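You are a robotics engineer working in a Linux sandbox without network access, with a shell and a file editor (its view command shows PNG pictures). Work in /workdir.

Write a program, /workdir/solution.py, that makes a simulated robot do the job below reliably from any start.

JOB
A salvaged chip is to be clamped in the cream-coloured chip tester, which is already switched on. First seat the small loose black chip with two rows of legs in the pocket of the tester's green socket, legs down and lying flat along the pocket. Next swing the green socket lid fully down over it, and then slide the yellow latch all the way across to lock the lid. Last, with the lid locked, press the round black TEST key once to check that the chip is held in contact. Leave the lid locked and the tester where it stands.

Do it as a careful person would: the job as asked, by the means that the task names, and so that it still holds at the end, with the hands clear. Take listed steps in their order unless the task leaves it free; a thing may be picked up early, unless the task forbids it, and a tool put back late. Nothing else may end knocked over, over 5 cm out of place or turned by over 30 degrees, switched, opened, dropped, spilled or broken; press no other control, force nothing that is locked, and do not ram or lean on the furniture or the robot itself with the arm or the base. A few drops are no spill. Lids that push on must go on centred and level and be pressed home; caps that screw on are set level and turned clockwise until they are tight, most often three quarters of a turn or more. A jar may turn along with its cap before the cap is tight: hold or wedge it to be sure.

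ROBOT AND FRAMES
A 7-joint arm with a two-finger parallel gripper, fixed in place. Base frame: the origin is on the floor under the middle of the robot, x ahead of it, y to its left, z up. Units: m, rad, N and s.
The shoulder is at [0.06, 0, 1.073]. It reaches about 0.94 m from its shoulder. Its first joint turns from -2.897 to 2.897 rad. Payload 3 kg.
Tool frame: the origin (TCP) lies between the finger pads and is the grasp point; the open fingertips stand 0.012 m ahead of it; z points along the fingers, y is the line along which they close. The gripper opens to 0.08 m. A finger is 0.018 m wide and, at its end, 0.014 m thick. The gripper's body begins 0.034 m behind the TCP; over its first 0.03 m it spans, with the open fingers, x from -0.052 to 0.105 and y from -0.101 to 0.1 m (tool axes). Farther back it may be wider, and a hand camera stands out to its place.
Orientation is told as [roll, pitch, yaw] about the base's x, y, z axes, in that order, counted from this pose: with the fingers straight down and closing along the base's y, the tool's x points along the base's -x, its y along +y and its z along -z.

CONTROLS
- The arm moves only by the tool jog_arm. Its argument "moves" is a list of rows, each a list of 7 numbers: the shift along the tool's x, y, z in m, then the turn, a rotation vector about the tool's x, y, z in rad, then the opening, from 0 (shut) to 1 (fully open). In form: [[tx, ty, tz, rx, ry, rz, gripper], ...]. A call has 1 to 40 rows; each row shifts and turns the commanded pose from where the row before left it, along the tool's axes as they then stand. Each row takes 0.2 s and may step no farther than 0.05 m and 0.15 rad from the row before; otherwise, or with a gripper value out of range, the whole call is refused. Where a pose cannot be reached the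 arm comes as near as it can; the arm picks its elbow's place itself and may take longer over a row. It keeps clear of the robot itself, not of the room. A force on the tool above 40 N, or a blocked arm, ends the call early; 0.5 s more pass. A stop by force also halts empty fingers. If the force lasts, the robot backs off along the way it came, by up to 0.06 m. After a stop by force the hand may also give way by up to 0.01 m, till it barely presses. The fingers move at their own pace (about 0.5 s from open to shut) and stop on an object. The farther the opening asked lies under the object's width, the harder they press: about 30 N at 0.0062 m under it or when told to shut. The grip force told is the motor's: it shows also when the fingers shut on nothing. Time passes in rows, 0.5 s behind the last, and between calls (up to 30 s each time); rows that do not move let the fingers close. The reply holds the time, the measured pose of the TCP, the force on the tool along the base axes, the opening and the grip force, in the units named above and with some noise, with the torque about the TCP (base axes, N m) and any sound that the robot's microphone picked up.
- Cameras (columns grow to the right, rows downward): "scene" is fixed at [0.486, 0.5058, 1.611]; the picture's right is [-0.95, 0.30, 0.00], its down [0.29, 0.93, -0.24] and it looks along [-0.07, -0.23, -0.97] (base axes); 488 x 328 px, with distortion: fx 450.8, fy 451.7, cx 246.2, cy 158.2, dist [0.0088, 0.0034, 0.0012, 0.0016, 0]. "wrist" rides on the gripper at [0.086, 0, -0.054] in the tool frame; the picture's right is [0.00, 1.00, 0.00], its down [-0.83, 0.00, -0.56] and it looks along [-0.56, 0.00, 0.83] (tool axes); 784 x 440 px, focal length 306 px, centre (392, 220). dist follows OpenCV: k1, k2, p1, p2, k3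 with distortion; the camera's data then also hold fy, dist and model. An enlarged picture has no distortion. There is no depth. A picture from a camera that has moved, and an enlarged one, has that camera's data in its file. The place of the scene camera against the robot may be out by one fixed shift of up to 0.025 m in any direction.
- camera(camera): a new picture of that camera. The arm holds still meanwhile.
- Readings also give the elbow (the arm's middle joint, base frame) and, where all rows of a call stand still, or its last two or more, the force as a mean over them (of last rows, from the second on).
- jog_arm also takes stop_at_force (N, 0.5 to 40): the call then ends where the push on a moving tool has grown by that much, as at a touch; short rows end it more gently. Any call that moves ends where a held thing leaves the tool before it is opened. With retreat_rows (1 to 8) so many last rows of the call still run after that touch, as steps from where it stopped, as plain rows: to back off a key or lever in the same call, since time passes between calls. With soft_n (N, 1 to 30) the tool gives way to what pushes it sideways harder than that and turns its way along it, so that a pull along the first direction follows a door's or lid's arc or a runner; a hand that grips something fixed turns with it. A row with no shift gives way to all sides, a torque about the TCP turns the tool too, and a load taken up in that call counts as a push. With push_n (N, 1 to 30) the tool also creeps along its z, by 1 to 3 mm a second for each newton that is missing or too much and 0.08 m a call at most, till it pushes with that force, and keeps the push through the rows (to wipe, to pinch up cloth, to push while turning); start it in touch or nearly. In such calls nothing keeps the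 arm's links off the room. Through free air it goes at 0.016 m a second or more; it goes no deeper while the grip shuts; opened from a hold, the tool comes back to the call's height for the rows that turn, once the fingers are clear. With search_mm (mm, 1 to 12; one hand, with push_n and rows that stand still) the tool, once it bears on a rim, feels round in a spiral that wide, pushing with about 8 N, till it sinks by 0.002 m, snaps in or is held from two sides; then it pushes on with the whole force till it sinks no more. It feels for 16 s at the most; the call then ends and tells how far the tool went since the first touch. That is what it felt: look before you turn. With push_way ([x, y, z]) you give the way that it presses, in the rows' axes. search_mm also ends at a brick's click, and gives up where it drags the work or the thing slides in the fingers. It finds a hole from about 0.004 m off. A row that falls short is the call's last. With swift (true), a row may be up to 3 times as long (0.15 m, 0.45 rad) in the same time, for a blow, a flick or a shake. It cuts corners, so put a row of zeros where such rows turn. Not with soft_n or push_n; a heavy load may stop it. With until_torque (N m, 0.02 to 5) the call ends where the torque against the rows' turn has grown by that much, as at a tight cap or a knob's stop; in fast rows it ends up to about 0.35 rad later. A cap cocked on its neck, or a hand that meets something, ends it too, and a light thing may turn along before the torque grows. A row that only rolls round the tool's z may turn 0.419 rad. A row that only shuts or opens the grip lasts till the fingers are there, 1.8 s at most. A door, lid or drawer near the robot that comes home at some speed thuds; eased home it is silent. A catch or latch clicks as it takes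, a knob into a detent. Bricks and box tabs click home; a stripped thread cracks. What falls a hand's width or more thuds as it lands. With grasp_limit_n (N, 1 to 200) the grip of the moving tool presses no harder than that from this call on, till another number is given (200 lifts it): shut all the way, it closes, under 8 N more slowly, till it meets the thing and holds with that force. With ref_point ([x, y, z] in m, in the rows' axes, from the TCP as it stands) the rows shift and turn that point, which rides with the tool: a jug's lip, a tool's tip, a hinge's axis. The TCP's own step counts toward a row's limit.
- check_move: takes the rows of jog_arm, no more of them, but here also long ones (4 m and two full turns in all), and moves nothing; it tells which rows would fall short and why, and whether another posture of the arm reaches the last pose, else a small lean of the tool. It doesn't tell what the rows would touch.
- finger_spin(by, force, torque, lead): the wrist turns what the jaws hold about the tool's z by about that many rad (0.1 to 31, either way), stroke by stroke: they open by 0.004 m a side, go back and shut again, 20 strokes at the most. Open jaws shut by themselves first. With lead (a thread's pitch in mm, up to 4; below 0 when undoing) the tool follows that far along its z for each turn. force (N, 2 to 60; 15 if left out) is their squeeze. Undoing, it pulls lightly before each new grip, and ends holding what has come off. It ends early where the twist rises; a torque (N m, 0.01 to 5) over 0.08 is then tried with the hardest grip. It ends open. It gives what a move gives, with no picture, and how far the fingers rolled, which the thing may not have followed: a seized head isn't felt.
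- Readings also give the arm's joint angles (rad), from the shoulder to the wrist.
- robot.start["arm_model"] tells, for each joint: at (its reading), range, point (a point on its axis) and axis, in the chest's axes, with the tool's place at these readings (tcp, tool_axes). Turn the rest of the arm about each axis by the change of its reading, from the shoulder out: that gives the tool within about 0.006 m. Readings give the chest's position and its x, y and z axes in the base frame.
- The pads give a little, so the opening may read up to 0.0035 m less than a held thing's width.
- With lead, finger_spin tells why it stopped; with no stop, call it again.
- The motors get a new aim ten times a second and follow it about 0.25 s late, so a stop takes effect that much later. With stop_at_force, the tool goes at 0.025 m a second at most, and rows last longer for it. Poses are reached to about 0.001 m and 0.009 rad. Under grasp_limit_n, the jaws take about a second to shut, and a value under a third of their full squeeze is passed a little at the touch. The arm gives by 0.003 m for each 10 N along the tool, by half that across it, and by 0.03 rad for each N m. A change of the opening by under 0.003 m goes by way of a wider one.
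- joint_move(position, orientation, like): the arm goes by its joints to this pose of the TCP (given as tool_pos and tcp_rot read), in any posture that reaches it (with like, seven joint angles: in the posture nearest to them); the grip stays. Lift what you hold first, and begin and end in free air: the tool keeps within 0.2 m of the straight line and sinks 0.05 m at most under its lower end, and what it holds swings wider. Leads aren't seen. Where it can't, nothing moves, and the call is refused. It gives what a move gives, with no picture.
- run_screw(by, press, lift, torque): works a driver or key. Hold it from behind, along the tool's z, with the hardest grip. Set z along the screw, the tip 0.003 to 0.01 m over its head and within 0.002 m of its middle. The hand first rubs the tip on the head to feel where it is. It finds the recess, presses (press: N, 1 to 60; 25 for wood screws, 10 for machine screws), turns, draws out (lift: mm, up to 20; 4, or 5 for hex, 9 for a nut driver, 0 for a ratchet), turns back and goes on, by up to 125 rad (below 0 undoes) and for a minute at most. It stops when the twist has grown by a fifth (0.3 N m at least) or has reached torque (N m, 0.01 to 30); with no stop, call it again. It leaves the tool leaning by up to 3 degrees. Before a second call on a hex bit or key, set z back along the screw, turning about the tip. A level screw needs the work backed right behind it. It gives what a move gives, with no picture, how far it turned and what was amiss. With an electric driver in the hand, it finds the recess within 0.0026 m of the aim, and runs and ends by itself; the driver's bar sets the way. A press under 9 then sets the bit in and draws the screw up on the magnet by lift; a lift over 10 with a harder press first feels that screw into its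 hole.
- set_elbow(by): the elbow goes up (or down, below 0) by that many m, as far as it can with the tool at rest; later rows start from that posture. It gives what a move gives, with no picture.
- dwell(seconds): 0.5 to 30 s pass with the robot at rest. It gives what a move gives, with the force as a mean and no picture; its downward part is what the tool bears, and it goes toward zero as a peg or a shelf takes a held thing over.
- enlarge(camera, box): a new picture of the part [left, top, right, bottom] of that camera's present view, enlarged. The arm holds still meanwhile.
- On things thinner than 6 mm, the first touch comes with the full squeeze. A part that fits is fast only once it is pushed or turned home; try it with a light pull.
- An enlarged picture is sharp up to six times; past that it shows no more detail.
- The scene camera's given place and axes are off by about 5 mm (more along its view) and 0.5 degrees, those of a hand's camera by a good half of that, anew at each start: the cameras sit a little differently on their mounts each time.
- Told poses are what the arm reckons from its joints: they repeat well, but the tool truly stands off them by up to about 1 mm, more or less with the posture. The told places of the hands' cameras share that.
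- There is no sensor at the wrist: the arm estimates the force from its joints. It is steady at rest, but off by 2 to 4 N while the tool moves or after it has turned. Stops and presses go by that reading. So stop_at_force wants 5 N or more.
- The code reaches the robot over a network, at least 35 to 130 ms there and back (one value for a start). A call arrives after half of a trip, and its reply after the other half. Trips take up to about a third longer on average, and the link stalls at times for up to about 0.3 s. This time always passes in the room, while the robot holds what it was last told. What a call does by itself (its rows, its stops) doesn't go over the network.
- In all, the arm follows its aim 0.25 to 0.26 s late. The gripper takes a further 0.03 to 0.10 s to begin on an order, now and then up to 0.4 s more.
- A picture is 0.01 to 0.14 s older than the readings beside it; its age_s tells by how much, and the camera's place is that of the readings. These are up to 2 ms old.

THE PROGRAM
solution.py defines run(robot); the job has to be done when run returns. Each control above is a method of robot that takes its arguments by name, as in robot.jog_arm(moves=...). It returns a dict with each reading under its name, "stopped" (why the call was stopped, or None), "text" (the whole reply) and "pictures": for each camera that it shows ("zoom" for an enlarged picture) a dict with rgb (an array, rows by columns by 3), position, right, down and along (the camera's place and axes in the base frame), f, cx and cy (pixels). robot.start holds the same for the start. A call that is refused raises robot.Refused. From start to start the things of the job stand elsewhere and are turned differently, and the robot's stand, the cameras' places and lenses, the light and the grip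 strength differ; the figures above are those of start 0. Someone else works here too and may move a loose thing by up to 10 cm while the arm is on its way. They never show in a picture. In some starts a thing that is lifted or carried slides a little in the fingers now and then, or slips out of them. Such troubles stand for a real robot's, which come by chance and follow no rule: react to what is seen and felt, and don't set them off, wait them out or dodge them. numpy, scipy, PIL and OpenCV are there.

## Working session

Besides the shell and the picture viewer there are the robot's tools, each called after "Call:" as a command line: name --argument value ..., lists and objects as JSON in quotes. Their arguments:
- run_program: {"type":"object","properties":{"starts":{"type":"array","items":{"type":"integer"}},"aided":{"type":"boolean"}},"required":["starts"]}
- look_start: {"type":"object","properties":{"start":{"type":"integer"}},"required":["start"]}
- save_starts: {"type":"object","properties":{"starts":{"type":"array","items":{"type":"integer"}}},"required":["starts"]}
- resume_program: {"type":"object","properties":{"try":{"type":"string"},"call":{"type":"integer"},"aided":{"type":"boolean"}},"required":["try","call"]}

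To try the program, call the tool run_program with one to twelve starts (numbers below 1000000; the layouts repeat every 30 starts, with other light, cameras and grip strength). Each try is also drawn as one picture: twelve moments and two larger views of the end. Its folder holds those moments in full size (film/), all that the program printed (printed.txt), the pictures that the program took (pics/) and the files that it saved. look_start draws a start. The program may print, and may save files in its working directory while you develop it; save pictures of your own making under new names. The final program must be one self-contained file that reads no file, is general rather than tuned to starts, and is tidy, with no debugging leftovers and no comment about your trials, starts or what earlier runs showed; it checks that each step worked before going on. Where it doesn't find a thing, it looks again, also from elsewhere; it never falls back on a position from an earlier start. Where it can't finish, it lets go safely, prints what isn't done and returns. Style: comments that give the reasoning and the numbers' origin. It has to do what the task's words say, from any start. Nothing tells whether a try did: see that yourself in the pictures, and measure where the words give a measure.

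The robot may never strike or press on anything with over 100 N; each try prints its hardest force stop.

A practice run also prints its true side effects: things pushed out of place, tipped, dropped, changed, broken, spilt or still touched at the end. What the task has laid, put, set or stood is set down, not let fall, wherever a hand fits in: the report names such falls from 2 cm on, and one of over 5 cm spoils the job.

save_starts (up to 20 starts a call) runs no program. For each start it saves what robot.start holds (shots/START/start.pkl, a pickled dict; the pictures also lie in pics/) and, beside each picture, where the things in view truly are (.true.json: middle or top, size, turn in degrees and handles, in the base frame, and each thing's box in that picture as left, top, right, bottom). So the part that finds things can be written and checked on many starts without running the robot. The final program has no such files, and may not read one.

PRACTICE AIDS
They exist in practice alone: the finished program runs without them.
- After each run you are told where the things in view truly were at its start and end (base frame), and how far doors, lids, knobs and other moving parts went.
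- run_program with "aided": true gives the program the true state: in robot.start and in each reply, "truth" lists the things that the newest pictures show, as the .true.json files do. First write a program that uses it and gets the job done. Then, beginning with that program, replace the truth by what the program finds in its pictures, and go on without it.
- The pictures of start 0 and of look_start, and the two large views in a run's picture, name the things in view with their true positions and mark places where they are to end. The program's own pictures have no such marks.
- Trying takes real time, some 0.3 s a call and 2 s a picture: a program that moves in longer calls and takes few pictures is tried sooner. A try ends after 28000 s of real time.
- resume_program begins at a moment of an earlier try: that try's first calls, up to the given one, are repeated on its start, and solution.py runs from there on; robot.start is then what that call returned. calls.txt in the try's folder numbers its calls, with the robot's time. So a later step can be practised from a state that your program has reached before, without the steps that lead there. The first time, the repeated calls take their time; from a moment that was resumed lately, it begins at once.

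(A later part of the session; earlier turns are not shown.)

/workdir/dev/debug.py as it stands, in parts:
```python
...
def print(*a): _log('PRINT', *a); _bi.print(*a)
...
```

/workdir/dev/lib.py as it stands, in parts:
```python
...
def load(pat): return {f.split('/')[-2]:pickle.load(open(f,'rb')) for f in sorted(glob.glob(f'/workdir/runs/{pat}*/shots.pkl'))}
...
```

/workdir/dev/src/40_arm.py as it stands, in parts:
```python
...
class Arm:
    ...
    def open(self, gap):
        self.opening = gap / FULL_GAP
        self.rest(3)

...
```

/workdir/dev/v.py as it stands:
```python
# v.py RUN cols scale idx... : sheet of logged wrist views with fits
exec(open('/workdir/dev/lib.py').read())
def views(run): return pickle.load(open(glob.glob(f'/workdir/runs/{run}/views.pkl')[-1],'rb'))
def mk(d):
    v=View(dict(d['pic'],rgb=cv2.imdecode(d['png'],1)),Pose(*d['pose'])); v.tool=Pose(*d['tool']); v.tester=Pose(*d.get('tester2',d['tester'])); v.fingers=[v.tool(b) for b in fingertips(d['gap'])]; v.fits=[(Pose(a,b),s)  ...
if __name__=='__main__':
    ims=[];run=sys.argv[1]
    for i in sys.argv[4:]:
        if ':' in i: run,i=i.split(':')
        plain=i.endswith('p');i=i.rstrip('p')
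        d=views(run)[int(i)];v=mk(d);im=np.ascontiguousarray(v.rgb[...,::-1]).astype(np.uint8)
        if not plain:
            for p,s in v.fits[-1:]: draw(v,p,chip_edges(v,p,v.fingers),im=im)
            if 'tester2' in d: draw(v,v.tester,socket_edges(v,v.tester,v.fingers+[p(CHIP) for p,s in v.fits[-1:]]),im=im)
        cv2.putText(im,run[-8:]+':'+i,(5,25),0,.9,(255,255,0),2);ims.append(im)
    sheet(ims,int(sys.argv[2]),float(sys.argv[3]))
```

Call:
run_program --starts '[1,2,3,5,8,10,14,25]'

```text
start 1: the program ran to its end; ended at 173 s after 123 calls; force stops 0; side effects: none; picture: runs/014_start1/film.png
truly, at the start (base frame, m): logic chip middle [0.512, 0.269, 0.743], turned 172.0 degrees; test socket top [0.545, 0.35, 0.774], turned -90.0 degrees; test socket lid middle [0.567, 0.35, 0.806], turned to 100.0 degrees (shut 0.0, open 100.0); test socket latch middle [0.526, 0.383, 0.785], slid to 0.0 (shut 0.007, open 0.0); test key middle [0.488, 0.315, 0.776], slid to -0.0 (shut 0.0, open 0.002); supply trimmer middle [0.546, 0.306, 0.777], turned to 120.0 degrees (shut 0.0, open 240.0); black test lead middle [0.695, 0.018, 0.747]; chip tester switch middle [0.485, 0.375, 0.779], slid to 0.01 (shut 0.0, open 0.01); chip tester middle [0.54, 0.35, 0.763], turned -90.0 degrees; red test lead middle [0.694, -0.068, 0.747]; used perfboard middle [0.64, -0.2, 0.741], turned -90.0 degrees
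truly, at the end (base frame, m): test socket top [0.545, 0.349, 0.774], turned -90.0 degrees; test socket lid middle [0.537, 0.349, 0.783], turned to -0.0 degrees (shut 0.0, open 100.0); test socket latch middle [0.526, 0.375, 0.785], slid to 0.007 (shut 0.007, open 0.0); test key middle [0.488, 0.314, 0.776], slid to -0.0 (shut 0.0, open 0.002); supply trimmer middle [0.546, 0.305, 0.777], turned to 120.0 degrees (shut 0.0, open 240.0); chip tester switch middle [0.485, 0.374, 0.779], slid to 0.01 (shut 0.0, open 0.01); chip tester middle [0.54, 0.349, 0.763], turned -90.0 degrees; hot plate dial middle [0.806, 0.25, 0.771], turned to 0.0 degrees (shut 0.0, open 180.0); spare circuit board middle [0.69, 0.645, 0.761], turned -90.0 degrees; dusty filter middle [0.878, 0.52, 0.848], turned -90.0 degrees; fume fan switch middle [0.855, 0.49, 0.759], slid to 0.0 (shut 0.0, open 0.01); perfboard middle [0.824, 0.55, 0.741], turned -90.0 degrees; hot plate middle [0.88, 0.29, 0.781], turned -90.0 degrees; fume fan middle [0.9, 0.52, 0.821], turned -90.0 degrees; green pump nozzle middle [0.679, 0.732, 0.75], turned -3.0 degrees; hot plate cord middle [0.961, 0.402, 0.75]
truly, parts that move: test socket lid turns from 0 (shut) to 100 (open) degrees: 100 at the start, -0 to 100 on the way, -0 at the end; test socket latch slides from 7 (shut) to 0 (open) mm: 0 at the start, 0 to 7 on the way, 7 at the end; test key slides from 0 (shut) to 2 (open) mm: -0 at the start, -0 to -0 on the way, -0 at the end; supply trimmer turns from 0 (shut) to 240 (open) degrees: 120 at the start, 120 to 120 on the way, 120 at the end; chip tester switch slides from 0 (shut) to 10 (open) mm: 10 at the start, 10 to 10 on the way, 10 at the end; hot plate dial turns from 0 (shut) to 180 (open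) degrees: 0 at the start, 0 to 0 on the way, 0 at the end; fume fan switch slides from 0 (shut) to 10 (open) mm: 0 at the start, 0 to 0 on the way, 0 at the end; multimeter dial turns from 0 (shut) to 120 (open) degrees: 0 at the start, 0 to 0 on the way, 0 at the end
Done: find the tester.
Done: seat the chip.
Done: shut the lid.
Done: lock the latch.
Done: check the contact with TEST.

start 2: the program ran to its end; ended at 224 s after 131 calls; force stops 0; side effects: none; picture: runs/014_start2/film.png
truly, at the start (base frame, m): logic chip middle [0.779, 0.474, 0.743], turned 146.0 degrees; test socket top [0.645, 0.4, 0.774], turned -90.0 degrees; test socket lid middle [0.667, 0.4, 0.806], turned to 100.0 degrees (shut 0.0, open 100.0); test socket latch middle [0.626, 0.433, 0.785], slid to 0.0 (shut 0.007, open 0.0); test key middle [0.588, 0.365, 0.776], slid to -0.0 (shut 0.0, open 0.002); chip tester switch middle [0.585, 0.425, 0.779], slid to 0.01 (shut 0.0, open 0.01); chip tester middle [0.64, 0.4, 0.763], turned -90.0 degrees
truly, at the end (base frame, m): test socket top [0.645, 0.399, 0.774], turned -90.0 degrees; test socket lid middle [0.638, 0.399, 0.783], turned to -0.0 degrees (shut 0.0, open 100.0); test socket latch middle [0.626, 0.425, 0.785], slid to 0.007 (shut 0.007, open 0.0); test key middle [0.588, 0.364, 0.776], slid to -0.0 (shut 0.0, open 0.002); supply trimmer middle [0.646, 0.355, 0.777], turned to 120.0 degrees (shut 0.0, open 240.0); chip tester switch middle [0.585, 0.424, 0.779], slid to 0.01 (shut 0.0, open 0.01); chip tester middle [0.64, 0.399, 0.763], turned -90.0 degrees; hot plate dial middle [0.906, 0.3, 0.771], turned to 0.0 degrees (shut 0.0, open 180.0); small blue board middle [0.924, 0.465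, 0.742], turned -84.0 degrees; spare circuit board middle [0.79, 0.695, 0.761], turned -90.0 degrees; dusty filter middle [0.978, 0.57, 0.848], turned -90.0 degrees; fume fan switch middle [0.955, 0.54, 0.759], slid to 0.0 (shut 0.0, open 0.01); hot plate middle [0.98, 0.34, 0.781], turned -90.0 degrees; perfboard middle [0.924, 0.6, 0.741], turned -90.0 degrees; fume fan middle [1.0, 0.57, 0.821], turned -90.0 degrees; green pump nozzle middle [0.779, 0.782, 0.75], turned -3.0 degrees
truly, parts that move: test socket lid turns from 0 (shut) to 100 (open) degrees: 100 at the start, -0 to 100 on the way, -0 at the end; test socket latch slides from 7 (shut) to 0 (open) mm: 0 at the start, 0 to 7 on the way, 7 at the end; test key slides from 0 (shut) to 2 (open) mm: -0 at the start, -0 to -0 on the way, -0 at the end; chip tester switch slides from 0 (shut) to 10 (open) mm: 10 at the start, 10 to 10 on the way, 10 at the end; hot plate dial turns from 0 (shut) to 180 (open) degrees: 0 at the start, 0 to 0 on the way, 0 at the end; fume fan switch slides from 0 (shut) to 10 (open) mm: 0 at the start, 0 to 0 on the way, 0 at the end; supply trimmer turns from 0 (shut) to 240 (open) degrees: 120 at the start, 120 to 120 on the way, 120 at the end; multimeter dial turns from 0 (shut) to 120 (open) degrees: 0 at the start, 0 to 0 on the way, 0 at the end
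Done: find the tester.
Done: seat the chip.
Done: shut the lid.
Done: lock the latch.
Done: check the contact with TEST.

start 3: the program ran to its end; ended at 233 s after 165 calls; force stops 0; side effects: none; picture: runs/014_start3/film.png
truly, at the start (base frame, m): logic chip middle [0.51, 0.486, 0.743], turned 163.0 degrees; test socket top [0.595, 0.4, 0.774], turned -90.0 degrees; test socket lid middle [0.617, 0.4, 0.806], turned to 100.0 degrees (shut 0.0, open 100.0); test socket latch middle [0.576, 0.433, 0.785], slid to 0.0 (shut 0.007, open 0.0); test key middle [0.538, 0.365, 0.776], slid to -0.0 (shut 0.0, open 0.002)
truly, at the end (base frame, m): test socket top [0.595, 0.4, 0.774], turned -90.0 degrees; test socket lid middle [0.588, 0.4, 0.783], turned to -0.0 degrees (shut 0.0, open 100.0); test socket latch middle [0.576, 0.426, 0.785], slid to 0.007 (shut 0.007, open 0.0); test key middle [0.538, 0.364, 0.776], slid to -0.0 (shut 0.0, open 0.002); supply trimmer middle [0.596, 0.356, 0.777], turned to 120.0 degrees (shut 0.0, open 240.0); chip tester switch middle [0.535, 0.424, 0.779], slid to 0.01 (shut 0.0, open 0.01); chip tester middle [0.59, 0.4, 0.763], turned -90.0 degrees; hot plate dial middle [0.857, 0.3, 0.771], turned to 0.0 degrees (shut 0.0, open 180.0); small blue board middle [0.874, 0.465, 0.742], turned -84.0 degrees; spare circuit board middle [0.74, 0.695, 0.761], turned -90.0 degrees; dusty filter middle [0.928, 0.57, 0.848], turned -90.0 degrees; fume fan switch middle [0.905, 0.54, 0.759], slid to 0.0 (shut 0.0, open 0.01); perfboard middle [0.874, 0.6, 0.741], turned -90.0 degrees; hot plate middle [0.93, 0.34, 0.781], turned -90.0 degrees; fume fan middle [0.95, 0.57, 0.821], turned -90.0 degrees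; green pump nozzle middle [0.729, 0.782, 0.75], turned -3.0 degrees
truly, parts that move: test socket lid turns from 0 (shut) to 100 (open) degrees: 100 at the start, -0 to 100 on the way, -0 at the end; test socket latch slides from 7 (shut) to 0 (open) mm: 0 at the start, 0 to 7 on the way, 7 at the end; test key slides from 0 (shut) to 2 (open) mm: -0 at the start, -0 to -0 on the way, -0 at the end; chip tester switch slides from 0 (shut) to 10 (open) mm: 10 at the start, 10 to 10 on the way, 10 at the end; hot plate dial turns from 0 (shut) to 180 (open) degrees: 0 at the start, 0 to 0 on the way, 0 at the end; fume fan switch slides from 0 (shut) to 10 (open) mm: 0 at the start, 0 to 0 on the way, 0 at the end; supply trimmer turns from 0 (shut) to 240 (open) degrees: 120 at the start, 120 to 120 on the way, 120 at the end
Done: find the tester.
Once more: the chip no longer lies where it did.
Done: seat the chip.
Done: shut the lid.
Done: lock the latch.
Done: check the contact with TEST.

start 5: the program ran to its end; ended at 626 s after 434 calls; force stops 0; side effects: none; picture: runs/014_start5/film.png
truly, at the start (base frame, m): logic chip middle [0.697, 0.38, 0.743], turned -158.0 degrees; test socket top [0.595, 0.35, 0.774], turned -90.0 degrees; test socket lid middle [0.617, 0.35, 0.806], turned to 100.0 degrees (shut 0.0, open 100.0); test socket latch middle [0.576, 0.383, 0.785], slid to 0.0 (shut 0.007, open 0.0); test key middle [0.538, 0.315, 0.776], slid to -0.0 (shut 0.0, open 0.002); used perfboard middle [0.69, -0.2, 0.741], turned -90.0 degrees; red test lead middle [0.744, -0.068, 0.747]; black test lead middle [0.745, 0.017, 0.747]
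truly, at the end (base frame, m): test socket top [0.595, 0.35, 0.774], turned -90.0 degrees; test socket lid middle [0.588, 0.35, 0.783], turned to -0.0 degrees (shut 0.0, open 100.0); test socket latch middle [0.576, 0.376, 0.785], slid to 0.007 (shut 0.007, open 0.0); test key middle [0.538, 0.315, 0.776], slid to -0.0 (shut 0.0, open 0.002); supply trimmer middle [0.596, 0.306, 0.777], turned to 120.0 degrees (shut 0.0, open 240.0); chip tester switch middle [0.535, 0.375, 0.779], slid to 0.01 (shut 0.0, open 0.01); chip tester middle [0.59, 0.35, 0.763], turned -90.0 degrees; hot plate dial middle [0.857, 0.25, 0.771], turned to 0.0 degrees (shut 0.0, open 180.0); small blue board middle [0.874, 0.415, 0.742], turned -84.0 degrees; spare circuit board middle [0.74, 0.645, 0.761], turned -90.0 degrees; dusty filter middle [0.928, 0.52, 0.848], turned -90.0 degrees; fume fan switch middle [0.905, 0.49, 0.759], slid to 0.0 (shut 0.0, open 0.01); hot plate middle [0.93, 0.29, 0.781], turned -90.0 degrees; perfboard middle [0.874, 0.55, 0.741], turned -90.0 degrees; fume fan middle [0.95, 0.52, 0.821], turned -90.0 degrees; green pump nozzle middle [0.729, 0.732, 0.75], turned -3.0 degrees
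truly, parts that move: test socket lid turns from 0 (shut) to 100 (open) degrees: 100 at the start, -0 to 100 on the way, -0 at the end; test socket latch slides from 7 (shut) to 0 (open) mm: 0 at the start, 0 to 7 on the way, 7 at the end; test key slides from 0 (shut) to 2 (open) mm: -0 at the start, -0 to -0 on the way, -0 at the end; supply trimmer turns from 0 (shut) to 240 (open) degrees: 120 at the start, 120 to 120 on the way, 120 at the end; chip tester switch slides from 0 (shut) to 10 (open) mm: 10 at the start, 10 to 10 on the way, 10 at the end; hot plate dial turns from 0 (shut) to 180 (open) degrees: 0 at the start, 0 to 0 on the way, 0 at the end; fume fan switch slides from 0 (shut) to 10 (open) mm: 0 at the start, 0 to 0 on the way, 0 at the end
Done: find the tester.
Once more: the fingers missed the chip.
Once more: the fingers missed the chip.
Once more: the fingers missed the chip.
Once more: the fingers missed the chip.
Once more: the fingers missed the chip.
Once more: the fingers missed the chip.
Once more: the fingers missed the chip.
Once more: the chip does not go into the pocket.
Done: seat the chip.
Done: shut the lid.
Done: lock the latch.
Done: check the contact with TEST.

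start 8: the program ran to its end; ended at 172 s after 118 calls; force stops 0; side effects: none; picture: runs/014_start8/film.png
truly, at the start (base frame, m): logic chip middle [0.532, 0.675, 0.743], turned 103.0 degrees; test socket top [0.595, 0.35, 0.774], turned -90.0 degrees; test socket lid middle [0.617, 0.35, 0.806], turned to 100.0 degrees (shut 0.0, open 100.0); test socket latch middle [0.576, 0.383, 0.785], slid to 0.0 (shut 0.007, open 0.0); test key middle [0.538, 0.315, 0.776], slid to -0.0 (shut 0.0, open 0.002)
truly, at the end (base frame, m): test socket top [0.595, 0.35, 0.774], turned -90.0 degrees; test socket lid middle [0.588, 0.35, 0.783], turned to -0.0 degrees (shut 0.0, open 100.0); test socket latch middle [0.576, 0.376, 0.785], slid to 0.007 (shut 0.007, open 0.0); test key middle [0.538, 0.315, 0.776], slid to -0.0 (shut 0.0, open 0.002); supply trimmer middle [0.596, 0.306, 0.777], turned to 120.0 degrees (shut 0.0, open 240.0); chip tester switch middle [0.535, 0.375, 0.779], slid to 0.01 (shut 0.0, open 0.01); chip tester middle [0.59, 0.35, 0.763], turned -90.0 degrees; hot plate dial middle [0.857, 0.25, 0.771], turned to 0.0 degrees (shut 0.0, open 180.0); small blue board middle [0.874, 0.415, 0.742], turned -84.0 degrees; spare circuit board middle [0.74, 0.645, 0.761], turned -90.0 degrees; dusty filter middle [0.928, 0.52, 0.848], turned -90.0 degrees; fume fan switch middle [0.905, 0.49, 0.759], slid to 0.0 (shut 0.0, open 0.01); hot plate middle [0.93, 0.29, 0.781], turned -90.0 degrees; perfboard middle [0.874, 0.55, 0.741], turned -90.0 degrees; fume fan middle [0.95, 0.52, 0.821], turned -90.0 degrees; green pump nozzle middle [0.729, 0.732, 0.75], turned -3.0 degrees
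truly, parts that move: test socket lid turns from 0 (shut) to 100 (open) degrees: 100 at the start, 0 to 100 on the way, -0 at the end; test socket latch slides from 7 (shut) to 0 (open) mm: 0 at the start, 0 to 7 on the way, 7 at the end; test key slides from 0 (shut) to 2 (open) mm: -0 at the start, -0 to -0 on the way, -0 at the end; chip tester switch slides from 0 (shut) to 10 (open) mm: 10 at the start, 10 to 10 on the way, 10 at the end; fume fan switch slides from 0 (shut) to 10 (open) mm: 0 at the start, 0 to 0 on the way, 0 at the end; supply trimmer turns from 0 (shut) to 240 (open) degrees: 120 at the start, 120 to 120 on the way, 120 at the end; green pump plunger slides from 0 (shut) to 26 (open) mm: -0 at the start, -0 to -0 on the way, -0 at the end; green pump release button slides from 0 (shut) to 2 (open) mm: -0 at the start, -0 to -0 on the way, -0 at the end
Done: find the tester.
Done: seat the chip.
Done: shut the lid.
Done: lock the latch.
Done: check the contact with TEST.

start 10: the program ran to its end; ended at 308 s after 239 calls; force stops 0; side effects: none; picture: runs/014_start10/film.png
truly, at the start (base frame, m): logic chip middle [0.878, -0.076, 0.743], turned -172.0 degrees; test socket top [0.668, -0.173, 0.774], turned -135.0 degrees; test socket lid middle [0.684, -0.189, 0.806], turned to 100.0 degrees (shut 0.0, open 100.0); test socket latch middle [0.678, -0.136, 0.785], slid to 0.0 (shut 0.007, open 0.0); test key middle [0.603, -0.158, 0.776], slid to -0.0 (shut 0.0, open 0.002); used perfboard middle [0.346, -0.629, 0.741], turned -135.0 degrees; red test lead middle [0.479, -0.574, 0.747]; black test lead middle [0.539, -0.514, 0.747]; 1 amp fuse middle [0.417, -0.686, 0.747], turned -135.0 degrees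; blown fuse middle [0.377, -0.723, 0.747], turned -135.0 degrees
truly, at the end (base frame, m): logic chip middle [0.878, -0.076, 0.743], turned -172.0 degrees; test socket top [0.668, -0.173, 0.774], turned -135.0 degrees; test socket lid middle [0.684, -0.189, 0.806], turned to 100.0 degrees (shut 0.0, open 100.0); test socket latch middle [0.678, -0.136, 0.785], slid to 0.0 (shut 0.007, open 0.0); test key middle [0.603, -0.158, 0.776], slid to -0.0 (shut 0.0, open 0.002); spare circuit board middle [0.979, -0.067, 0.761], turned -135.0 degrees; green pump nozzle middle [1.033, 0.002, 0.75], turned -48.0 degrees; dusty filter middle [1.024, -0.288, 0.848], turned -135.0 degrees; chip tester switch middle [0.643, -0.113, 0.779], slid to 0.01 (shut 0.0, open 0.01); perfboard middle [1.007, -0.229, 0.741], turned -135.0 degrees; chip tester middle [0.665, -0.17, 0.763], turned -135.0 degrees; fume fan switch middle [0.986, -0.293, 0.759], slid to 0.0 (shut 0.0, open 0.01); red soldering iron middle [1.137, -0.108, 0.801], turned -45.0 degrees; green desoldering pump middle [1.1, 0.062, 0.75], turned -48.0 degrees; yellow pocket screwdriver middle [1.047, 0.062, 0.746], turned -43.0 degrees; iron stand middle [1.131, -0.113, 0.779], turned -135.0 degrees
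truly, parts that move: test socket lid turns from 0 (shut) to 100 (open) degrees: 100 at the start, 100 to 100 on the way, 100 at the end; test socket latch slides from 7 (shut) to 0 (open) mm: 0 at the start, 0 to 0 on the way, 0 at the end; test key slides from 0 (shut) to 2 (open) mm: -0 at the start, -0 to -0 on the way, -0 at the end; chip tester switch slides from 0 (shut) to 10 (open) mm: 10 at the start, 10 to 10 on the way, 10 at the end; hot plate dial turns from 0 (shut) to 180 (open) degrees: 0 at the start, 0 to 0 on the way, 0 at the end; fume fan switch slides from 0 (shut) to 10 (open) mm: 0 at the start, 0 to 0 on the way, 0 at the end; supply trimmer turns from 0 (shut) to 240 (open) degrees: 120 at the start, 120 to 120 on the way, 120 at the end
Done: find the tester.
Once more: the chip no longer lies where it did.
Once more: the chip no longer lies where it did.
Once more: the chip no longer lies where it did.
Once more: the chip no longer lies where it did.
Once more: the chip no longer lies where it did.
Once more: the chip no longer lies where it did.
Once more: the chip no longer lies where it did.
Once more: the chip no longer lies where it did.
Once more: the chip no longer lies where it did.
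Once more: the chip no longer lies where it did.
Once more: the chip no longer lies where it did.
Once more: the chip no longer lies where it did.
Once more: the chip no longer lies where it did.
Once more: the chip no longer lies where it did.
Stopped: the chip could not be seated. Not done: seat the chip, shut the lid, lock the latch, check the contact with TEST.

start 14: the program ran to its end; ended at 235 s after 141 calls; force stops 0; side effects: none; picture: runs/014_start14/film.png
truly, at the start (base frame, m): logic chip middle [0.145, 0.865, 0.743], turned 116.0 degrees; test socket top [0.208, 0.633, 0.774], turned -45.0 degrees; test socket lid middle [0.224, 0.649, 0.806], turned to 100.0 degrees (shut 0.0, open 100.0); test socket latch middle [0.172, 0.643, 0.785], slid to 0.0 (shut 0.007, open 0.0); test key middle [0.193, 0.568, 0.776], slid to -0.0 (shut 0.0, open 0.002); supply trimmer middle [0.24, 0.603, 0.777], turned to 120.0 degrees (shut 0.0, open 240.0); chip tester switch middle [0.148, 0.608, 0.779], slid to 0.01 (shut 0.0, open 0.01); chip tester middle [0.205, 0.629, 0.763], turned -45.0 degrees; black test lead middle [0.549, 0.504, 0.747]
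truly, at the end (base frame, m): test socket top [0.209, 0.632, 0.774], turned -45.0 degrees; test socket lid middle [0.204, 0.627, 0.783], turned to -0.0 degrees (shut 0.0, open 100.0); test socket latch middle [0.177, 0.637, 0.785], slid to 0.007 (shut 0.007, open 0.0); test key middle [0.193, 0.567, 0.776], slid to -0.0 (shut 0.0, open 0.002); supply trimmer middle [0.241, 0.602, 0.777], turned to 120.0 degrees (shut 0.0, open 240.0); chip tester switch middle [0.149, 0.608, 0.779], slid to 0.01 (shut 0.0, open 0.01); chip tester middle [0.205, 0.629, 0.763], turned -45.0 degrees; hot plate dial middle [0.464, 0.747, 0.771], turned to 0.0 degrees (shut 0.0, open 180.0); small blue board middle [0.36, 0.876, 0.742], turned -39.0 degrees; spare circuit board middle [0.1, 0.947, 0.761], turned -47.0 degrees; dusty filter middle [0.323, 0.988, 0.848], turned -45.0 degrees; fume fan switch middle [0.328, 0.951, 0.759], slid to 0.0 (shut 0.0, open 0.01); hot plate middle [0.488, 0.828, 0.781], turned -45.0 degrees; perfboard middle [0.264, 0.972, 0.741], turned -45.0 degrees; fume fan middle [0.339, 1.004, 0.821], turned -45.0 degrees; green pump nozzle middle [0.033, 0.998, 0.75], turned 42.0 degrees
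truly, parts that move: test socket lid turns from 0 (shut) to 100 (open) degrees: 100 at the start, 0 to 100 on the way, -0 at the end; test socket latch slides from 7 (shut) to 0 (open) mm: 0 at the start, 0 to 7 on the way, 7 at the end; test key slides from 0 (shut) to 2 (open) mm: -0 at the start, -0 to -0 on the way, -0 at the end; supply trimmer turns from 0 (shut) to 240 (open) degrees: 120 at the start, 120 to 120 on the way, 120 at the end; chip tester switch slides from 0 (shut) to 10 (open) mm: 10 at the start, 10 to 10 on the way, 10 at the end; hot plate dial turns from 0 (shut) to 180 (open) degrees: 0 at the start, 0 to 0 on the way, 0 at the end; fume fan switch slides from 0 (shut) to 10 (open) mm: 0 at the start, 0 to 0 on the way, 0 at the end; green pump release button slides from 0 (shut) to 2 (open) mm: -0 at the start, -0 to -0 on the way, -0 at the end
Done: find the tester.
Done: seat the chip.
Done: shut the lid.
Done: lock the latch.
Done: check the contact with TEST.

start 25: the program ran to its end; ended at 30 s after 26 calls; force stops 0; side effects: none; picture: runs/014_start25/film.png
truly, at the start (base frame, m): logic chip middle [0.611, 0.709, 0.743], turned -68.0 degrees; test socket top [0.595, 0.35, 0.774], turned -90.0 degrees; test socket lid middle [0.617, 0.35, 0.806], turned to 100.0 degrees (shut 0.0, open 100.0); test socket latch middle [0.576, 0.383, 0.785], slid to 0.0 (shut 0.007, open 0.0); test key middle [0.538, 0.315, 0.776], slid to -0.0 (shut 0.0, open 0.002); chip tester switch middle [0.535, 0.375, 0.779], slid to 0.01 (shut 0.0, open 0.01)
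truly, at the end (base frame, m): logic chip middle [0.611, 0.709, 0.743], turned -68.0 degrees; test socket top [0.595, 0.35, 0.774], turned -90.0 degrees; test socket lid middle [0.617, 0.35, 0.806], turned to 100.0 degrees (shut 0.0, open 100.0); test socket latch middle [0.576, 0.383, 0.785], slid to 0.0 (shut 0.007, open 0.0); test key middle [0.538, 0.315, 0.776], slid to -0.0 (shut 0.0, open 0.002); chip tester switch middle [0.535, 0.375, 0.779], slid to 0.01 (shut 0.0, open 0.01); spare circuit board middle [0.74, 0.645, 0.761], turned -90.0 degrees; green pump nozzle middle [0.729, 0.732, 0.75], turned -3.0 degrees; chip tester middle [0.59, 0.35, 0.763], turned -90.0 degrees; solder dispenser middle [0.661, 0.795, 0.746], turned -90.0 degrees; yellow pocket screwdriver middle [0.697, 0.784, 0.746], turned 2.0 degrees; green desoldering pump middle [0.734, 0.822, 0.75], turned -3.0 degrees; green pump plunger middle [0.738, 0.885, 0.753], slid to -0.0 (shut 0.0, open 0.026); perfboard middle [0.874, 0.55, 0.741], turned -90.0 degrees; red soldering iron middle [0.88, 0.728, 0.801], turned 0.0 degrees; iron stand middle [0.88, 0.72, 0.779], turned -90.0 degrees
truly, parts that move: test socket lid turns from 0 (shut) to 100 (open) degrees: 100 at the start, 100 to 100 on the way, 100 at the end; test socket latch slides from 7 (shut) to 0 (open) mm: 0 at the start, 0 to 0 on the way, 0 at the end; test key slides from 0 (shut) to 2 (open) mm: -0 at the start, -0 to -0 on the way, -0 at the end; chip tester switch slides from 0 (shut) to 10 (open) mm: 10 at the start, 10 to 10 on the way, 10 at the end; hot plate dial turns from 0 (shut) to 180 (open) degrees: 0 at the start, 0 to 0 on the way, 0 at the end; fume fan switch slides from 0 (shut) to 10 (open) mm: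 0 at the start, 0 to 0 on the way, 0 at the end; supply trimmer turns from 0 (shut) to 240 (open) degrees: 120 at the start, 120 to 120 on the way, 120 at the end; green pump plunger slides from 0 (shut) to 26 (open) mm: -0 at the start, -0 to -0 on the way, -0 at the end
Done: find the tester.
solution.py:164: RuntimeWarning: Mean of empty slice.
  span = max(3, int(np.ceil(reach * view.pixels_per_m(pose(edges.points.mean(0))))))
  ret = um.true_divide(
Traceback (most recent call last):
  File "solution.py", line 1318, in run
    try: _run(robot)
         ~~~~^^^^^^^
  File "solution.py", line 1252, in run
    step()
    ~~~~^^
  File "solution.py", line 1156, in seat_chip
    self.pick(self.find_chip())
    ~~~~~~~~~^^^^^^^^^^^^^^^^^^
  File "solution.py", line 1282, in w
    r = f(*a, **k)
  File "solution.py", line 1028, in pick
    seen, share = self.fit_lying_chip(self.arm.look(chip(CHIP_MIDDLE)), chip.p)
                  ~~~~~~~~~~~~~~~~~~~^^^^^^^^^^^^^^^^^^^^^^^^^^^^^^^^^^^^^^^^^^
  File "solution.py", line 985, in fit_lying_chip
    return fit_chip(chip_edges, view, guesses, LEVEL, self.arm.fingers()) if guesses else (None, 0.0)
           ~~~~~~~~^^^^^^^^^^^^^^^^^^^^^^^^^^^^^^^^^^^^^^^^^^^^^^^^^^^^^^
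  File "solution.py", line 1282, in w
    r = f(*a, **k)
  File "solution.py", line 452, in fit_chip
    first = best(map(fit, guesses))
  File "solution.py", line 449, in best
    return max(fits, key=lambda fit: fit[1])
  File "solution.py", line 446, in fit
    return fit_shape(shape, view, guess, doubt, 1.2 * MM, others)
  File "solution.py", line 439, in fit_shape
    pose, share = fit_pose([(view, shape(view, pose, others))], pose, doubt, reach)
                  ~~~~~~~~^^^^^^^^^^^^^^^^^^^^^^^^^^^^^^^^^^^^^^^^^^^^^^^^^^^^^^^^^
  File "solution.py", line 196, in fit_pose
    found = [find_edges(view, pose.nudged(step), edges, reach) for view, edges in sights]
             ~~~~~~~~~~^^^^^^^^^^^^^^^^^^^^^^^^^^^^^^^^^^^^^^^
  File "solution.py", line 164, in find_edges
    span = max(3, int(np.ceil(reach * view.pixels_per_m(pose(edges.points.mean(0))))))
                  ~~~^^^^^^^^^^^^^^^^^^^^^^^^^^^^^^^^^^^^^^^^^^^^^^^^^^^^^^^^^^^^^^^^
ValueError: cannot convert float NaN to integer
```

```bash
cd /workdir && cat > dev/lg.sh <<'E'
#!/bin/bash
# lg.sh RUN from to [all] : compact log
f=/workdir/runs/$1/log.txt
if [ -z "$4" ]; then grep -vn "^  t[0-9]* tip\|^   tester\|^= fit_socket True" $f; else grep -n "" $f; fi | awk -F: -v a=$2 -v b=$3 '$1>=a&&$1<=b' | sed 's/  */ /g; s/\[ /[/g; s/ \]/]/g' | cut -c1-170
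E
chmod +x dev/lg.sh
dev/lg.sh 014_start10 1 60; echo; dev/lg.sh 014_start25 15 45; echo; dev/lg.sh 014_start5 15 56 a
```

```text
3:= find_tester (0.8709, [660.98 -159.88 774. 0. 0. -135.])
4:= fit_chip ([-213.58 79.75 -33.91 -0.01 0.02 142.44], 0.8095)
5:= spot_chip ([869.5 -65.4 740.])
8:= camera [0.07 3.05 -0.49 0.1 -0.09 0.08] 1.0
10:VIEW 0
11:= find_tester (0.7861, [4.24 15.56 0. 0. 0. 0.])
14:VIEW 1
17:PRINT Done: find the tester.
18:> look_for_chip
24:VIEW 2
26:VIEW 3
27:= fit_chip ([-218.41 81.97 -37.07 -0. 0.08 142.36], 1)
28:= look_for_chip [-217.35 80.53 -34. 0. 0. -37.64]
29:> pick
30:GRIP (Grip ends=False seat=False tilt=-13 tip=[-1.12 0. 2.46] cost=5.3, 6.935) [-217.35 80.53 -34. 0. 0. -37.64] 0.703
36:VIEW 4
37:= fit_chip ([-213.75 77.14 -34.73 0.01 0.01 149.84], 0.75)
38:PRINT Once more: the chip no longer lies where it did.
39:> look_for_chip
45:VIEW 5
47:VIEW 6
48:= fit_chip ([-218.58 81.89 -37.13 0. 0.09 142.87], 1)
49:= look_for_chip [-217.42 80.48 -34. 0. 0. -37.13]
50:> pick
51:GRIP (Grip ends=False seat=False tilt=-13 tip=[-1.12 0. 2.46] cost=5.3, 6.935) [-217.42 80.48 -34. 0. 0. -37.13] 0.7031
57:VIEW 7
58:= fit_chip ([-212.57 75.71 -33.23 -0.01 -0.02 143.07], 0.6667)

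17:PRINT Done: find the tester.
18:> look_for_chip
24:VIEW 2
26:VIEW 3
27:= fit_chip ([-361.18 17.06 -36.66 0.06 0.06 -158.3], 0.8367)
28:= look_for_chip [-359.32 15.54 -34. 0. 0. 21.7]
29:> pick
30:GRIP (Grip ends=False seat=False tilt=45 tip=[3.16 -3.16 5.6] cost=15.6, 22.33) [-359.32 15.54 -34. 0. 0. 21.7] 0.7178
36:VIEW 4
37:PRINT Traceback (most recent call last):
38: File "solution.py", line 1318, in run
39: try: _run(robot)
40: ~~~~^^^^^^^
41: File "solution.py", line 1252, in run
42: step()
43: ~~~~^^
44: File "solution.py", line 1156, in seat_chip
45: self.pick(self.find_chip())

15:= fit_socket True
16: tester [595.44 350.16 774.82 0. 0. -89.97]
17:PRINT Done: find the tester.
18:> look_for_chip
19: t14 tip [0.3 -15.9 145.4] tilt -8.8 w 80.0 F [1.8 -0.5 0.3] 
20: t16 tip [-22.2 88. 146.6] tilt 9.8 w 80.0 F [1.2 1. -0.9] 
21: t17 tip [-21.7 89. 146.3] tilt 10.0 w 80.0 F [1.7 0.5 -0.2] 
22: t18 tip [-21.7 88.7 146.4] tilt 10.1 w 80.0 F [2.2 0.4 -0.2] 
23: t19 tip [-21.7 88.7 146.4] tilt 10.1 w 80.0 F [2.2 0.1 -0.2] 
24:VIEW 2
25: t21 tip [-21.7 88.8 146.4] tilt 10.1 w 80.0 F [2.3 -0.2 -0.4] 
26:VIEW 3
27:= fit_chip ([-29.83 102.59 -35.2 -0. 0.02 111.4], 1)
28:= look_for_chip [-29.63 102.24 -34. 0. 0. -68.6]
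29:> pick
30:GRIP (Grip ends=False seat=False tilt=-9 tip=[0.78 0. 2.02] cost=5.0, 5) [-29.63 102.24 -34. 0. 0. -68.6] 0.6956
31: t27 tip [-29.2 101.1 145.5] tilt -9.1 w 80.0 F [-1.8 -1.5 0.3] 
32: t28 tip [-29.4 101.2 78.2] tilt -9.1 w 80.0 F [-1.6 -0.4 0.] 
33: t30 tip [-29.3 101.4 78.3] tilt -9.1 w 17.9 F [-1.9 -0.7 0.3] 
34: t33 tip [-29.8 101.9 12.4] tilt -8.8 w 17.9 F [0. -1.4 -0.5] 
35: t34 tip [-29.8 102. 12.8] tilt -8.8 w 17.9 F [-0.1 -1.3 -0.4] 
36:VIEW 4
37:= fit_chip ([-30.11 104.58 -31.8 0.01 0.04 110.81], 1)
38: t36 tip [-29.8 103.7 -20.8] tilt -8.9 w 17.9 F [0.9 0.7 1.2] 
39: t37 tip [-29.8 103.6 -20.8] tilt -8.9 w 17.9 F [1.2 0.6 1.2] 
40:VIEW 5
41:= fit_chip ([-31.68 108.7 -30.03 -0. 0.07 112.1], 0.9231)
42: t39 tip [-31.3 107.8 -25.7] tilt -9.0 w 17.9 F [-0.9 0.9 0.] 
43: t40 tip [-31.9 108.3 -27.8] tilt -9.0 w 17.9 F [-1.1 -0.7 1.4] 
44: t42 tip [-32. 107.8 -28.3] tilt -9.0 w 0.0 F [-1. -0.8 1.7] stopped in row 3: the held thing left the tool; the commanded pose is 
45:> let_go
46: t43 tip [-31.9 107.8 -28.3] tilt -9.0 w 17.9 F [-1.8 -0.4 0.] 
47: t44 tip [-31.9 107.9 -2.9] tilt -8.9 w 17.9 F [1.3 0.4 -1.2] 
48:PRINT Once more: the fingers missed the chip.
49:> look_for_chip
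50: t47 tip [-31.5 108.5 145.3] tilt -9.0 w 17.9 F [-1.5 0.8 -2.1] 
51: t52 tip [-30.3 101.9 146.2] tilt 10.2 w 17.9 F [1.9 1.6 -1.8] 
52: t53 tip [-29.2 101.4 146.1] tilt 9.9 w 17.9 F [1.8 0.5 -1.3] 
53: t54 tip [-29.1 101.7 146.4] tilt 9.9 w 80.0 F [2.1 0.8 -1.7] 
54: t56 tip [-29.1 101.7 146.3] tilt 9.9 w 80.0 F [2. 0.6 -2.] 
55:VIEW 6
56: t57 tip [-29.1 101.7 146.3] tilt 9.9 w 80.0 F [1.8 0.6 -1.7] 
```

```bash
cd /workdir && python dev/v.py 014_start10 3 .55 4 014_start25:4 014_start5:4 5 014_start2:4 5 014_start14:4 5 014_start3:4; dev/lg.sh 014_start3 25 45; for s in 2 14 8 1; do dev/lg.sh 014_start$s 25 42 | grep "fit_chip\|GRIP"; done
```

```text
26:VIEW 3
27:= fit_chip ([-86.59 -84.88 -34.12 -0. 0.01 -106.75], 0.9857)
28:= look_for_chip [-86.56 -84.9 -34. 0. 0. -106.75]
29:> pick
30:GRIP (Grip ends=True seat=False tilt=5 tip=[0. 0.44 1.57] cost=4.9, 5.794) [-86.56 -84.9 -34. 0. 0. -106.75] 0.6016
36:VIEW 4
37:= fit_chip ([-86.04 -85.43 -33.82 0.03 0. -106.81], 0.9314)
40:VIEW 5
41:= fit_chip ([-85.66 -85.35 -34.19 0.12 0. -106.82], 0.9933)
27:= fit_chip ([-74.07 134.98 -36. 0.03 -0.03 -124.14], 0.9457)
30:GRIP (Grip ends=False seat=False tilt=25 tip=[-1.49 -1.49 3.75] cost=10.3, 14.77) [-73.28 133.72 -34. 0. 0. -124.14] 0.7155
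37:= fit_chip ([-73.09 133.87 -34.05 0.02 -0. -124.24], 0.9158)
41:= fit_chip ([-73.32 133.99 -34.03 0.02 -0. -124.32], 0.9278)
27:= fit_chip ([-209.69 120.88 -36.13 0.01 0.11 160.87], 0.9155)
30:GRIP (Grip ends=False seat=False tilt=35 tip=[2.03 -2.03 4.73] cost=10.9, 13.15) [-208.57 119.64 -34. 0. 0. 160.87] 0.7054
37:= fit_chip ([-209.51 120.74 -35.81 -0. 0.08 160.99], 1)
42:= fit_chip ([-209.63 120.39 -35.22 -0. 0. 159.15], 1)
27:= fit_chip ([-325.53 -62.7 -36.23 0.01 0.05 -167.43], 0.9342)
30:GRIP (Grip ends=True seat=False tilt=-21 tip=[-0. -1.79 3.33] cost=4.8, 4.8) [-324.47 -63.49 -34. 0. 0. -167.43] 0.6993
37:= fit_chip ([-324.55 -64.36 -33.8 0.24 0.04 -167.42], 1)
41:= fit_chip ([-324.62 -64.4 -33.94 0.19 0.02 -167.5], 1)
29:= fit_chip ([98.08 122.83 -33.75 0. -0. 121.49], 0.1268)
32:= fit_chip ([47.81 -6.36 -0.63 0. -0. -106.44], 0.241)
35:= fit_chip ([102.96 90.98 -34.5 0. 0. -116.75], 0.1831)
38:= fit_chip ([80.5 -32.95 -34.59 -0.01 0. -98.05], 1)
41:GRIP (Grip ends=True seat=False tilt=-9 tip=[-0. -0.78 2.02] cost=4.0, 4.697) [80.6 -33.05 -34. 0. 0. -98.05] 0.4358
```

View /workdir/dev/m.png

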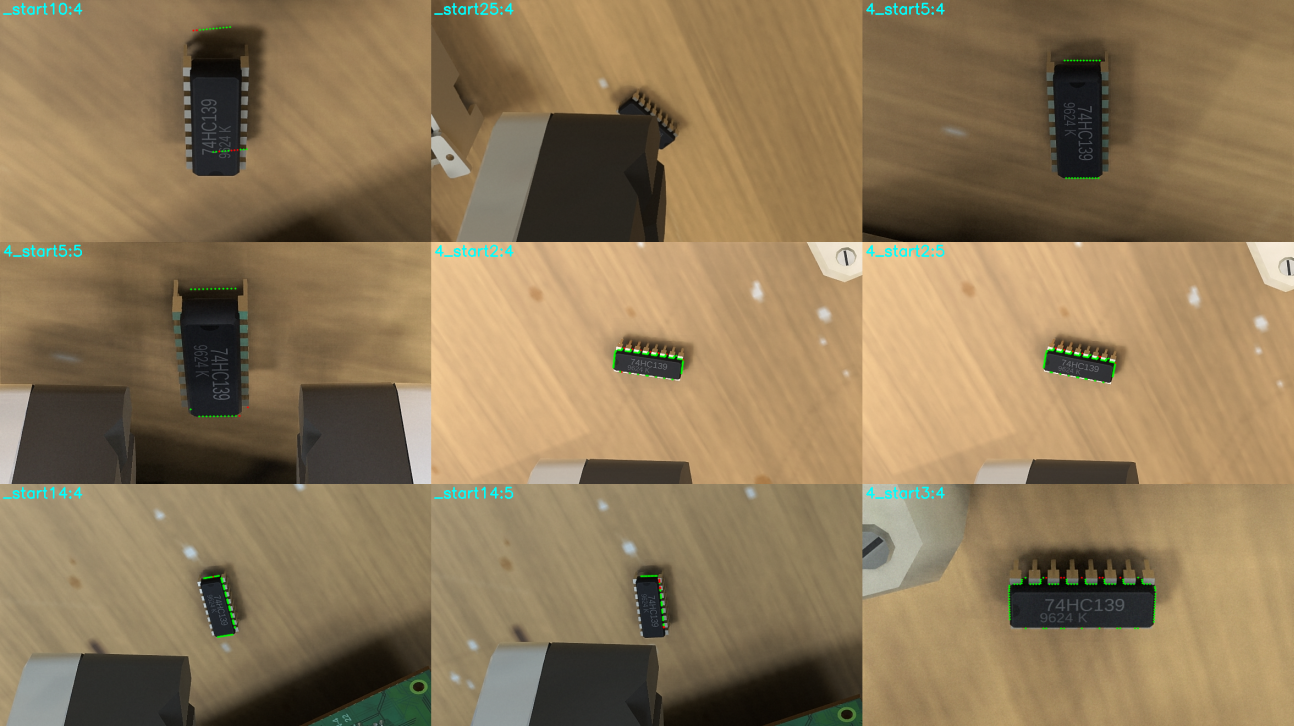

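```bash
cd /workdir && for s in 2 14 25; do echo S$s; sed -n 31,50p runs/014_start$s/log.txt | grep "^  t" | sed 's/  */ /g; s/\[ /[/g' | cut -c1-260 | head -11; done; dev/lg.sh 014_start3 45 100 | tail -n 14
```

```text
S2
 t22 tip [-18.2 47. 145.7] tilt 12.4 w 80.0 F [0. -1.7 2.3] out of reach, approached as far as the arm can: row 4 (row 4: the arm is stretched; short by 0.005 m and 0.07 rad) 
 t23 tip [-18.8 46.4 143.6] tilt 12.9 w 80.0 F [0. -1.5 2.7] out of reach, approached as far as the arm can: row 1 (row 1: the arm is stretched; short by 0.005 m and 0.07 rad) 
 t24 tip [-18.6 46.7 143.8] tilt 12.9 w 30.0 F [-0.5 -1.2 1.9] 
 t25 tip [-19.3 47.6 139.6] tilt 13.1 w 30.0 F [0.9 -0.1 -0.8] out of reach, approached as far as the arm can: row 2 (row 2: the arm is stretched; short by 0.006 m and 0.07 rad) 
 t26 tip [-19.3 47.6 139.5] tilt 13.1 w 30.0 F [1. -0. -1.1] 
 t28 tip [-19.3 48.8 135.7] tilt 13.4 w 30.0 F [-1.5 -0.2 0.7] out of reach, approached as far as the arm can: row 2 (row 2: the arm is stretched; short by 0.006 m and 0.052 rad) 
 t28 tip [-19.3 48.7 135.5] tilt 13.4 w 30.0 F [-1.4 -0.5 0.9] 
 t30 tip [-20.2 49.8 131. ] tilt 13.7 w 30.0 F [0. 0. 0.2] out of reach, approached as far as the arm can: row 2 (row 2: the arm is stretched; short by 0.006 m and 0.052 rad) 
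 t39 tip [-28.6 63.8 98.1] tilt 15.8 w 30.0 F [0. 0.6 -0.4] 
 t47 tip [-39.6 82.1 65.3] tilt 18.5 w 30.0 F [0. -1.2 0.1] 
 t56 tip [-50.7 100.7 32. ] tilt 21.0 w 30.0 F [0.6 -1.3 -0.7] 
S14
 t22 tip [-130.5 35.8 146. ] tilt 12.6 w 80.0 F [-2.8 2.6 -3.7] out of reach, approached as far as the arm can: row 3 (row 3: the arm is stretched; short by 0.003 m and 0.052 rad) 
 t23 tip [-130.4 36.2 145.5] tilt 12.7 w 80.0 F [-3.8 2.6 -0.9] out of reach, approached as far as the arm can: row 1 (row 1: the arm is stretched; short by 0.006 m and 0.105 rad) 
 t24 tip [-130.4 36.1 145.5] tilt 12.7 w 29.6 F [-4.6 1.8 -0.3] 
 t25 tip [-129.8 35.5 143.9] tilt 13.1 w 29.6 F [1.5 1.6 -1.6] out of reach, approached as far as the arm can: row 1 (row 1: the arm is stretched; short by 0.004 m and 0.035 rad) 
 t26 tip [-129.7 35.4 143.6] tilt 13.2 w 29.6 F [1.4 2.4 -1.6] 
 t28 tip [-130.7 35.9 139.5] tilt 13.1 w 29.6 F [-1.1 -1.7 0.7] out of reach, approached as far as the arm can: row 2 (row 2: the arm is stretched; short by 0.007 m and 0.07 rad) 
 t29 tip [-129.1 36. 135. ] tilt 13.9 w 29.6 F [0.5 0.5 1.1] 
 t30 tip [-129.2 36.1 134.8] tilt 13.9 w 29.6 F [0.3 0.2 0.8] 
 t31 tip [-131.9 39.4 125.7] tilt 14.8 w 29.6 F [0. -1. -1.3] out of reach, approached as far as the arm can: row 3 (row 3: the arm is stretched; short by 0.006 m and 0.052 rad) 
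 t32 tip [-131.1 39.2 121.3] tilt 15.8 w 29.6 F [-0.4 1.3 0. ] 
 t37 tip [-138.8 47.1 104.1] tilt 17.9 w 29.6 F [0.1 0.8 -1.3] out of reach, approached as far as the arm can: row 23 (row 23: the arm is stretched; short by 0.003 m and 0.017 rad) 
S25
 t25 tip [-247.8 -76.6 145.6] tilt 12.8 w 80.0 F [-2.4 -0.4 -2.9] out of reach, approached as far as the arm can: row 3 (row 3: the arm is stretched; short by 0.005 m and 0.052 rad) 
 t26 tip [-247.4 -76.8 145.5] tilt 12.9 w 80.0 F [-2.4 -1. -2.7] out of reach, approached as far as the arm can: row 1 (row 1: the arm is stretched; short by 0.006 m and 0.105 rad) 
 t28 tip [-247.5 -76.8 145.6] tilt 12.9 w 29.1 F [-2.7 -0.8 -2.8] 
 t29 tip [-247.2 -76.9 144.7] tilt 13.0 w 29.1 F [-0.6 0.6 0.3] out of reach, approached as far as the arm can: row 1 (row 1: the arm is stretched; short by 0.005 m and 0.07 rad) 
 t30 tip [-247.2 -76.9 144.5] tilt 13.0 w 29.1 F [-0.6 0.8 0.2] 
67:VIEW 7
68:= fit_chip ([-112.45 -60.57 -34.87 0. 0.01 117.08], 1)
69:= look_for_chip [-112.26 -60.73 -34. 0. 0. -62.92]
70:> pick
71:GRIP (Grip ends=True seat=False tilt=5 tip=[0. 0.44 1.57] cost=4.9, 4.933) [-112.26 -60.73 -34. 0. 0. -62.92] 0.6268
77:VIEW 8
78:= fit_chip ([-111.68 -61.15 -33.96 -0.03 0.03 117.14], 0.9118)
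81:VIEW 9
82:= fit_chip ([-111.43 -61.07 -33.74 -0.04 -0.02 117.14], 0.9463)
87:> set_down
88:= free_spot [-110.79 -86.49 -34. 0. 0. -17.67]
89:> carry
97:> let_go
100:> look_for_chip
```

```bash
cd /workdir && python -c "
import pickle;s=pickle.load(open('shots/25/start.pkl','rb'));print(s['arm_model']);print([k for k in s])"
```

```text
{'at': [1.32959, 0.00977, 0.01728, 2.25409, 0.0, 0.8765, 1.34739], 'range': [[-2.86234, 2.86234], [-1.72788, 1.72788], [-2.86234, 2.86234], [0.10472, 3.03687], [-2.86234, 2.86234], [-0.57596, 3.12414], [-3.64774, 2.07694]], 'point': [[0.06, 0.0, 0.0], [0.06, 0.0, 0.0], [0.0607, 0.003, 0.316], [0.0791, 0.0835, 0.3152], [0.1563, 0.4229, 0.1333], [0.1563, 0.4229, 0.1333], [0.1759, 0.5088, 0.0264]], 'axis': [[0.0, 0.0, 1.0], [-0.9711, 0.2388, 0.0], [0.0023, 0.0095, 1.0], [-0.975, 0.222, 0.0002], [0.1707, 0.7501, -0.639], [-0.9751, 0.222, 0.0001], [0.0001, 0.0012, -1.0]], 'slides': [False, False, False, False, False, False, False], 'tcp': [0.1759, 0.5089, -0.0736], 'tool_axes': [[-1.0, 0.0005, -0.0001], [0.0005, 1.0, 0.0012], [0.0001, 0.0012, -1.0]]}
['stopped', 'text', 'time', 'tool_pos', 'tcp_rot', 'ft_force', 'wrist_torque', 'width', 'grip_force', 'joint angles', 'elbow', 'chest position', 'chest axes', 'pictures', 'arm_model']
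```

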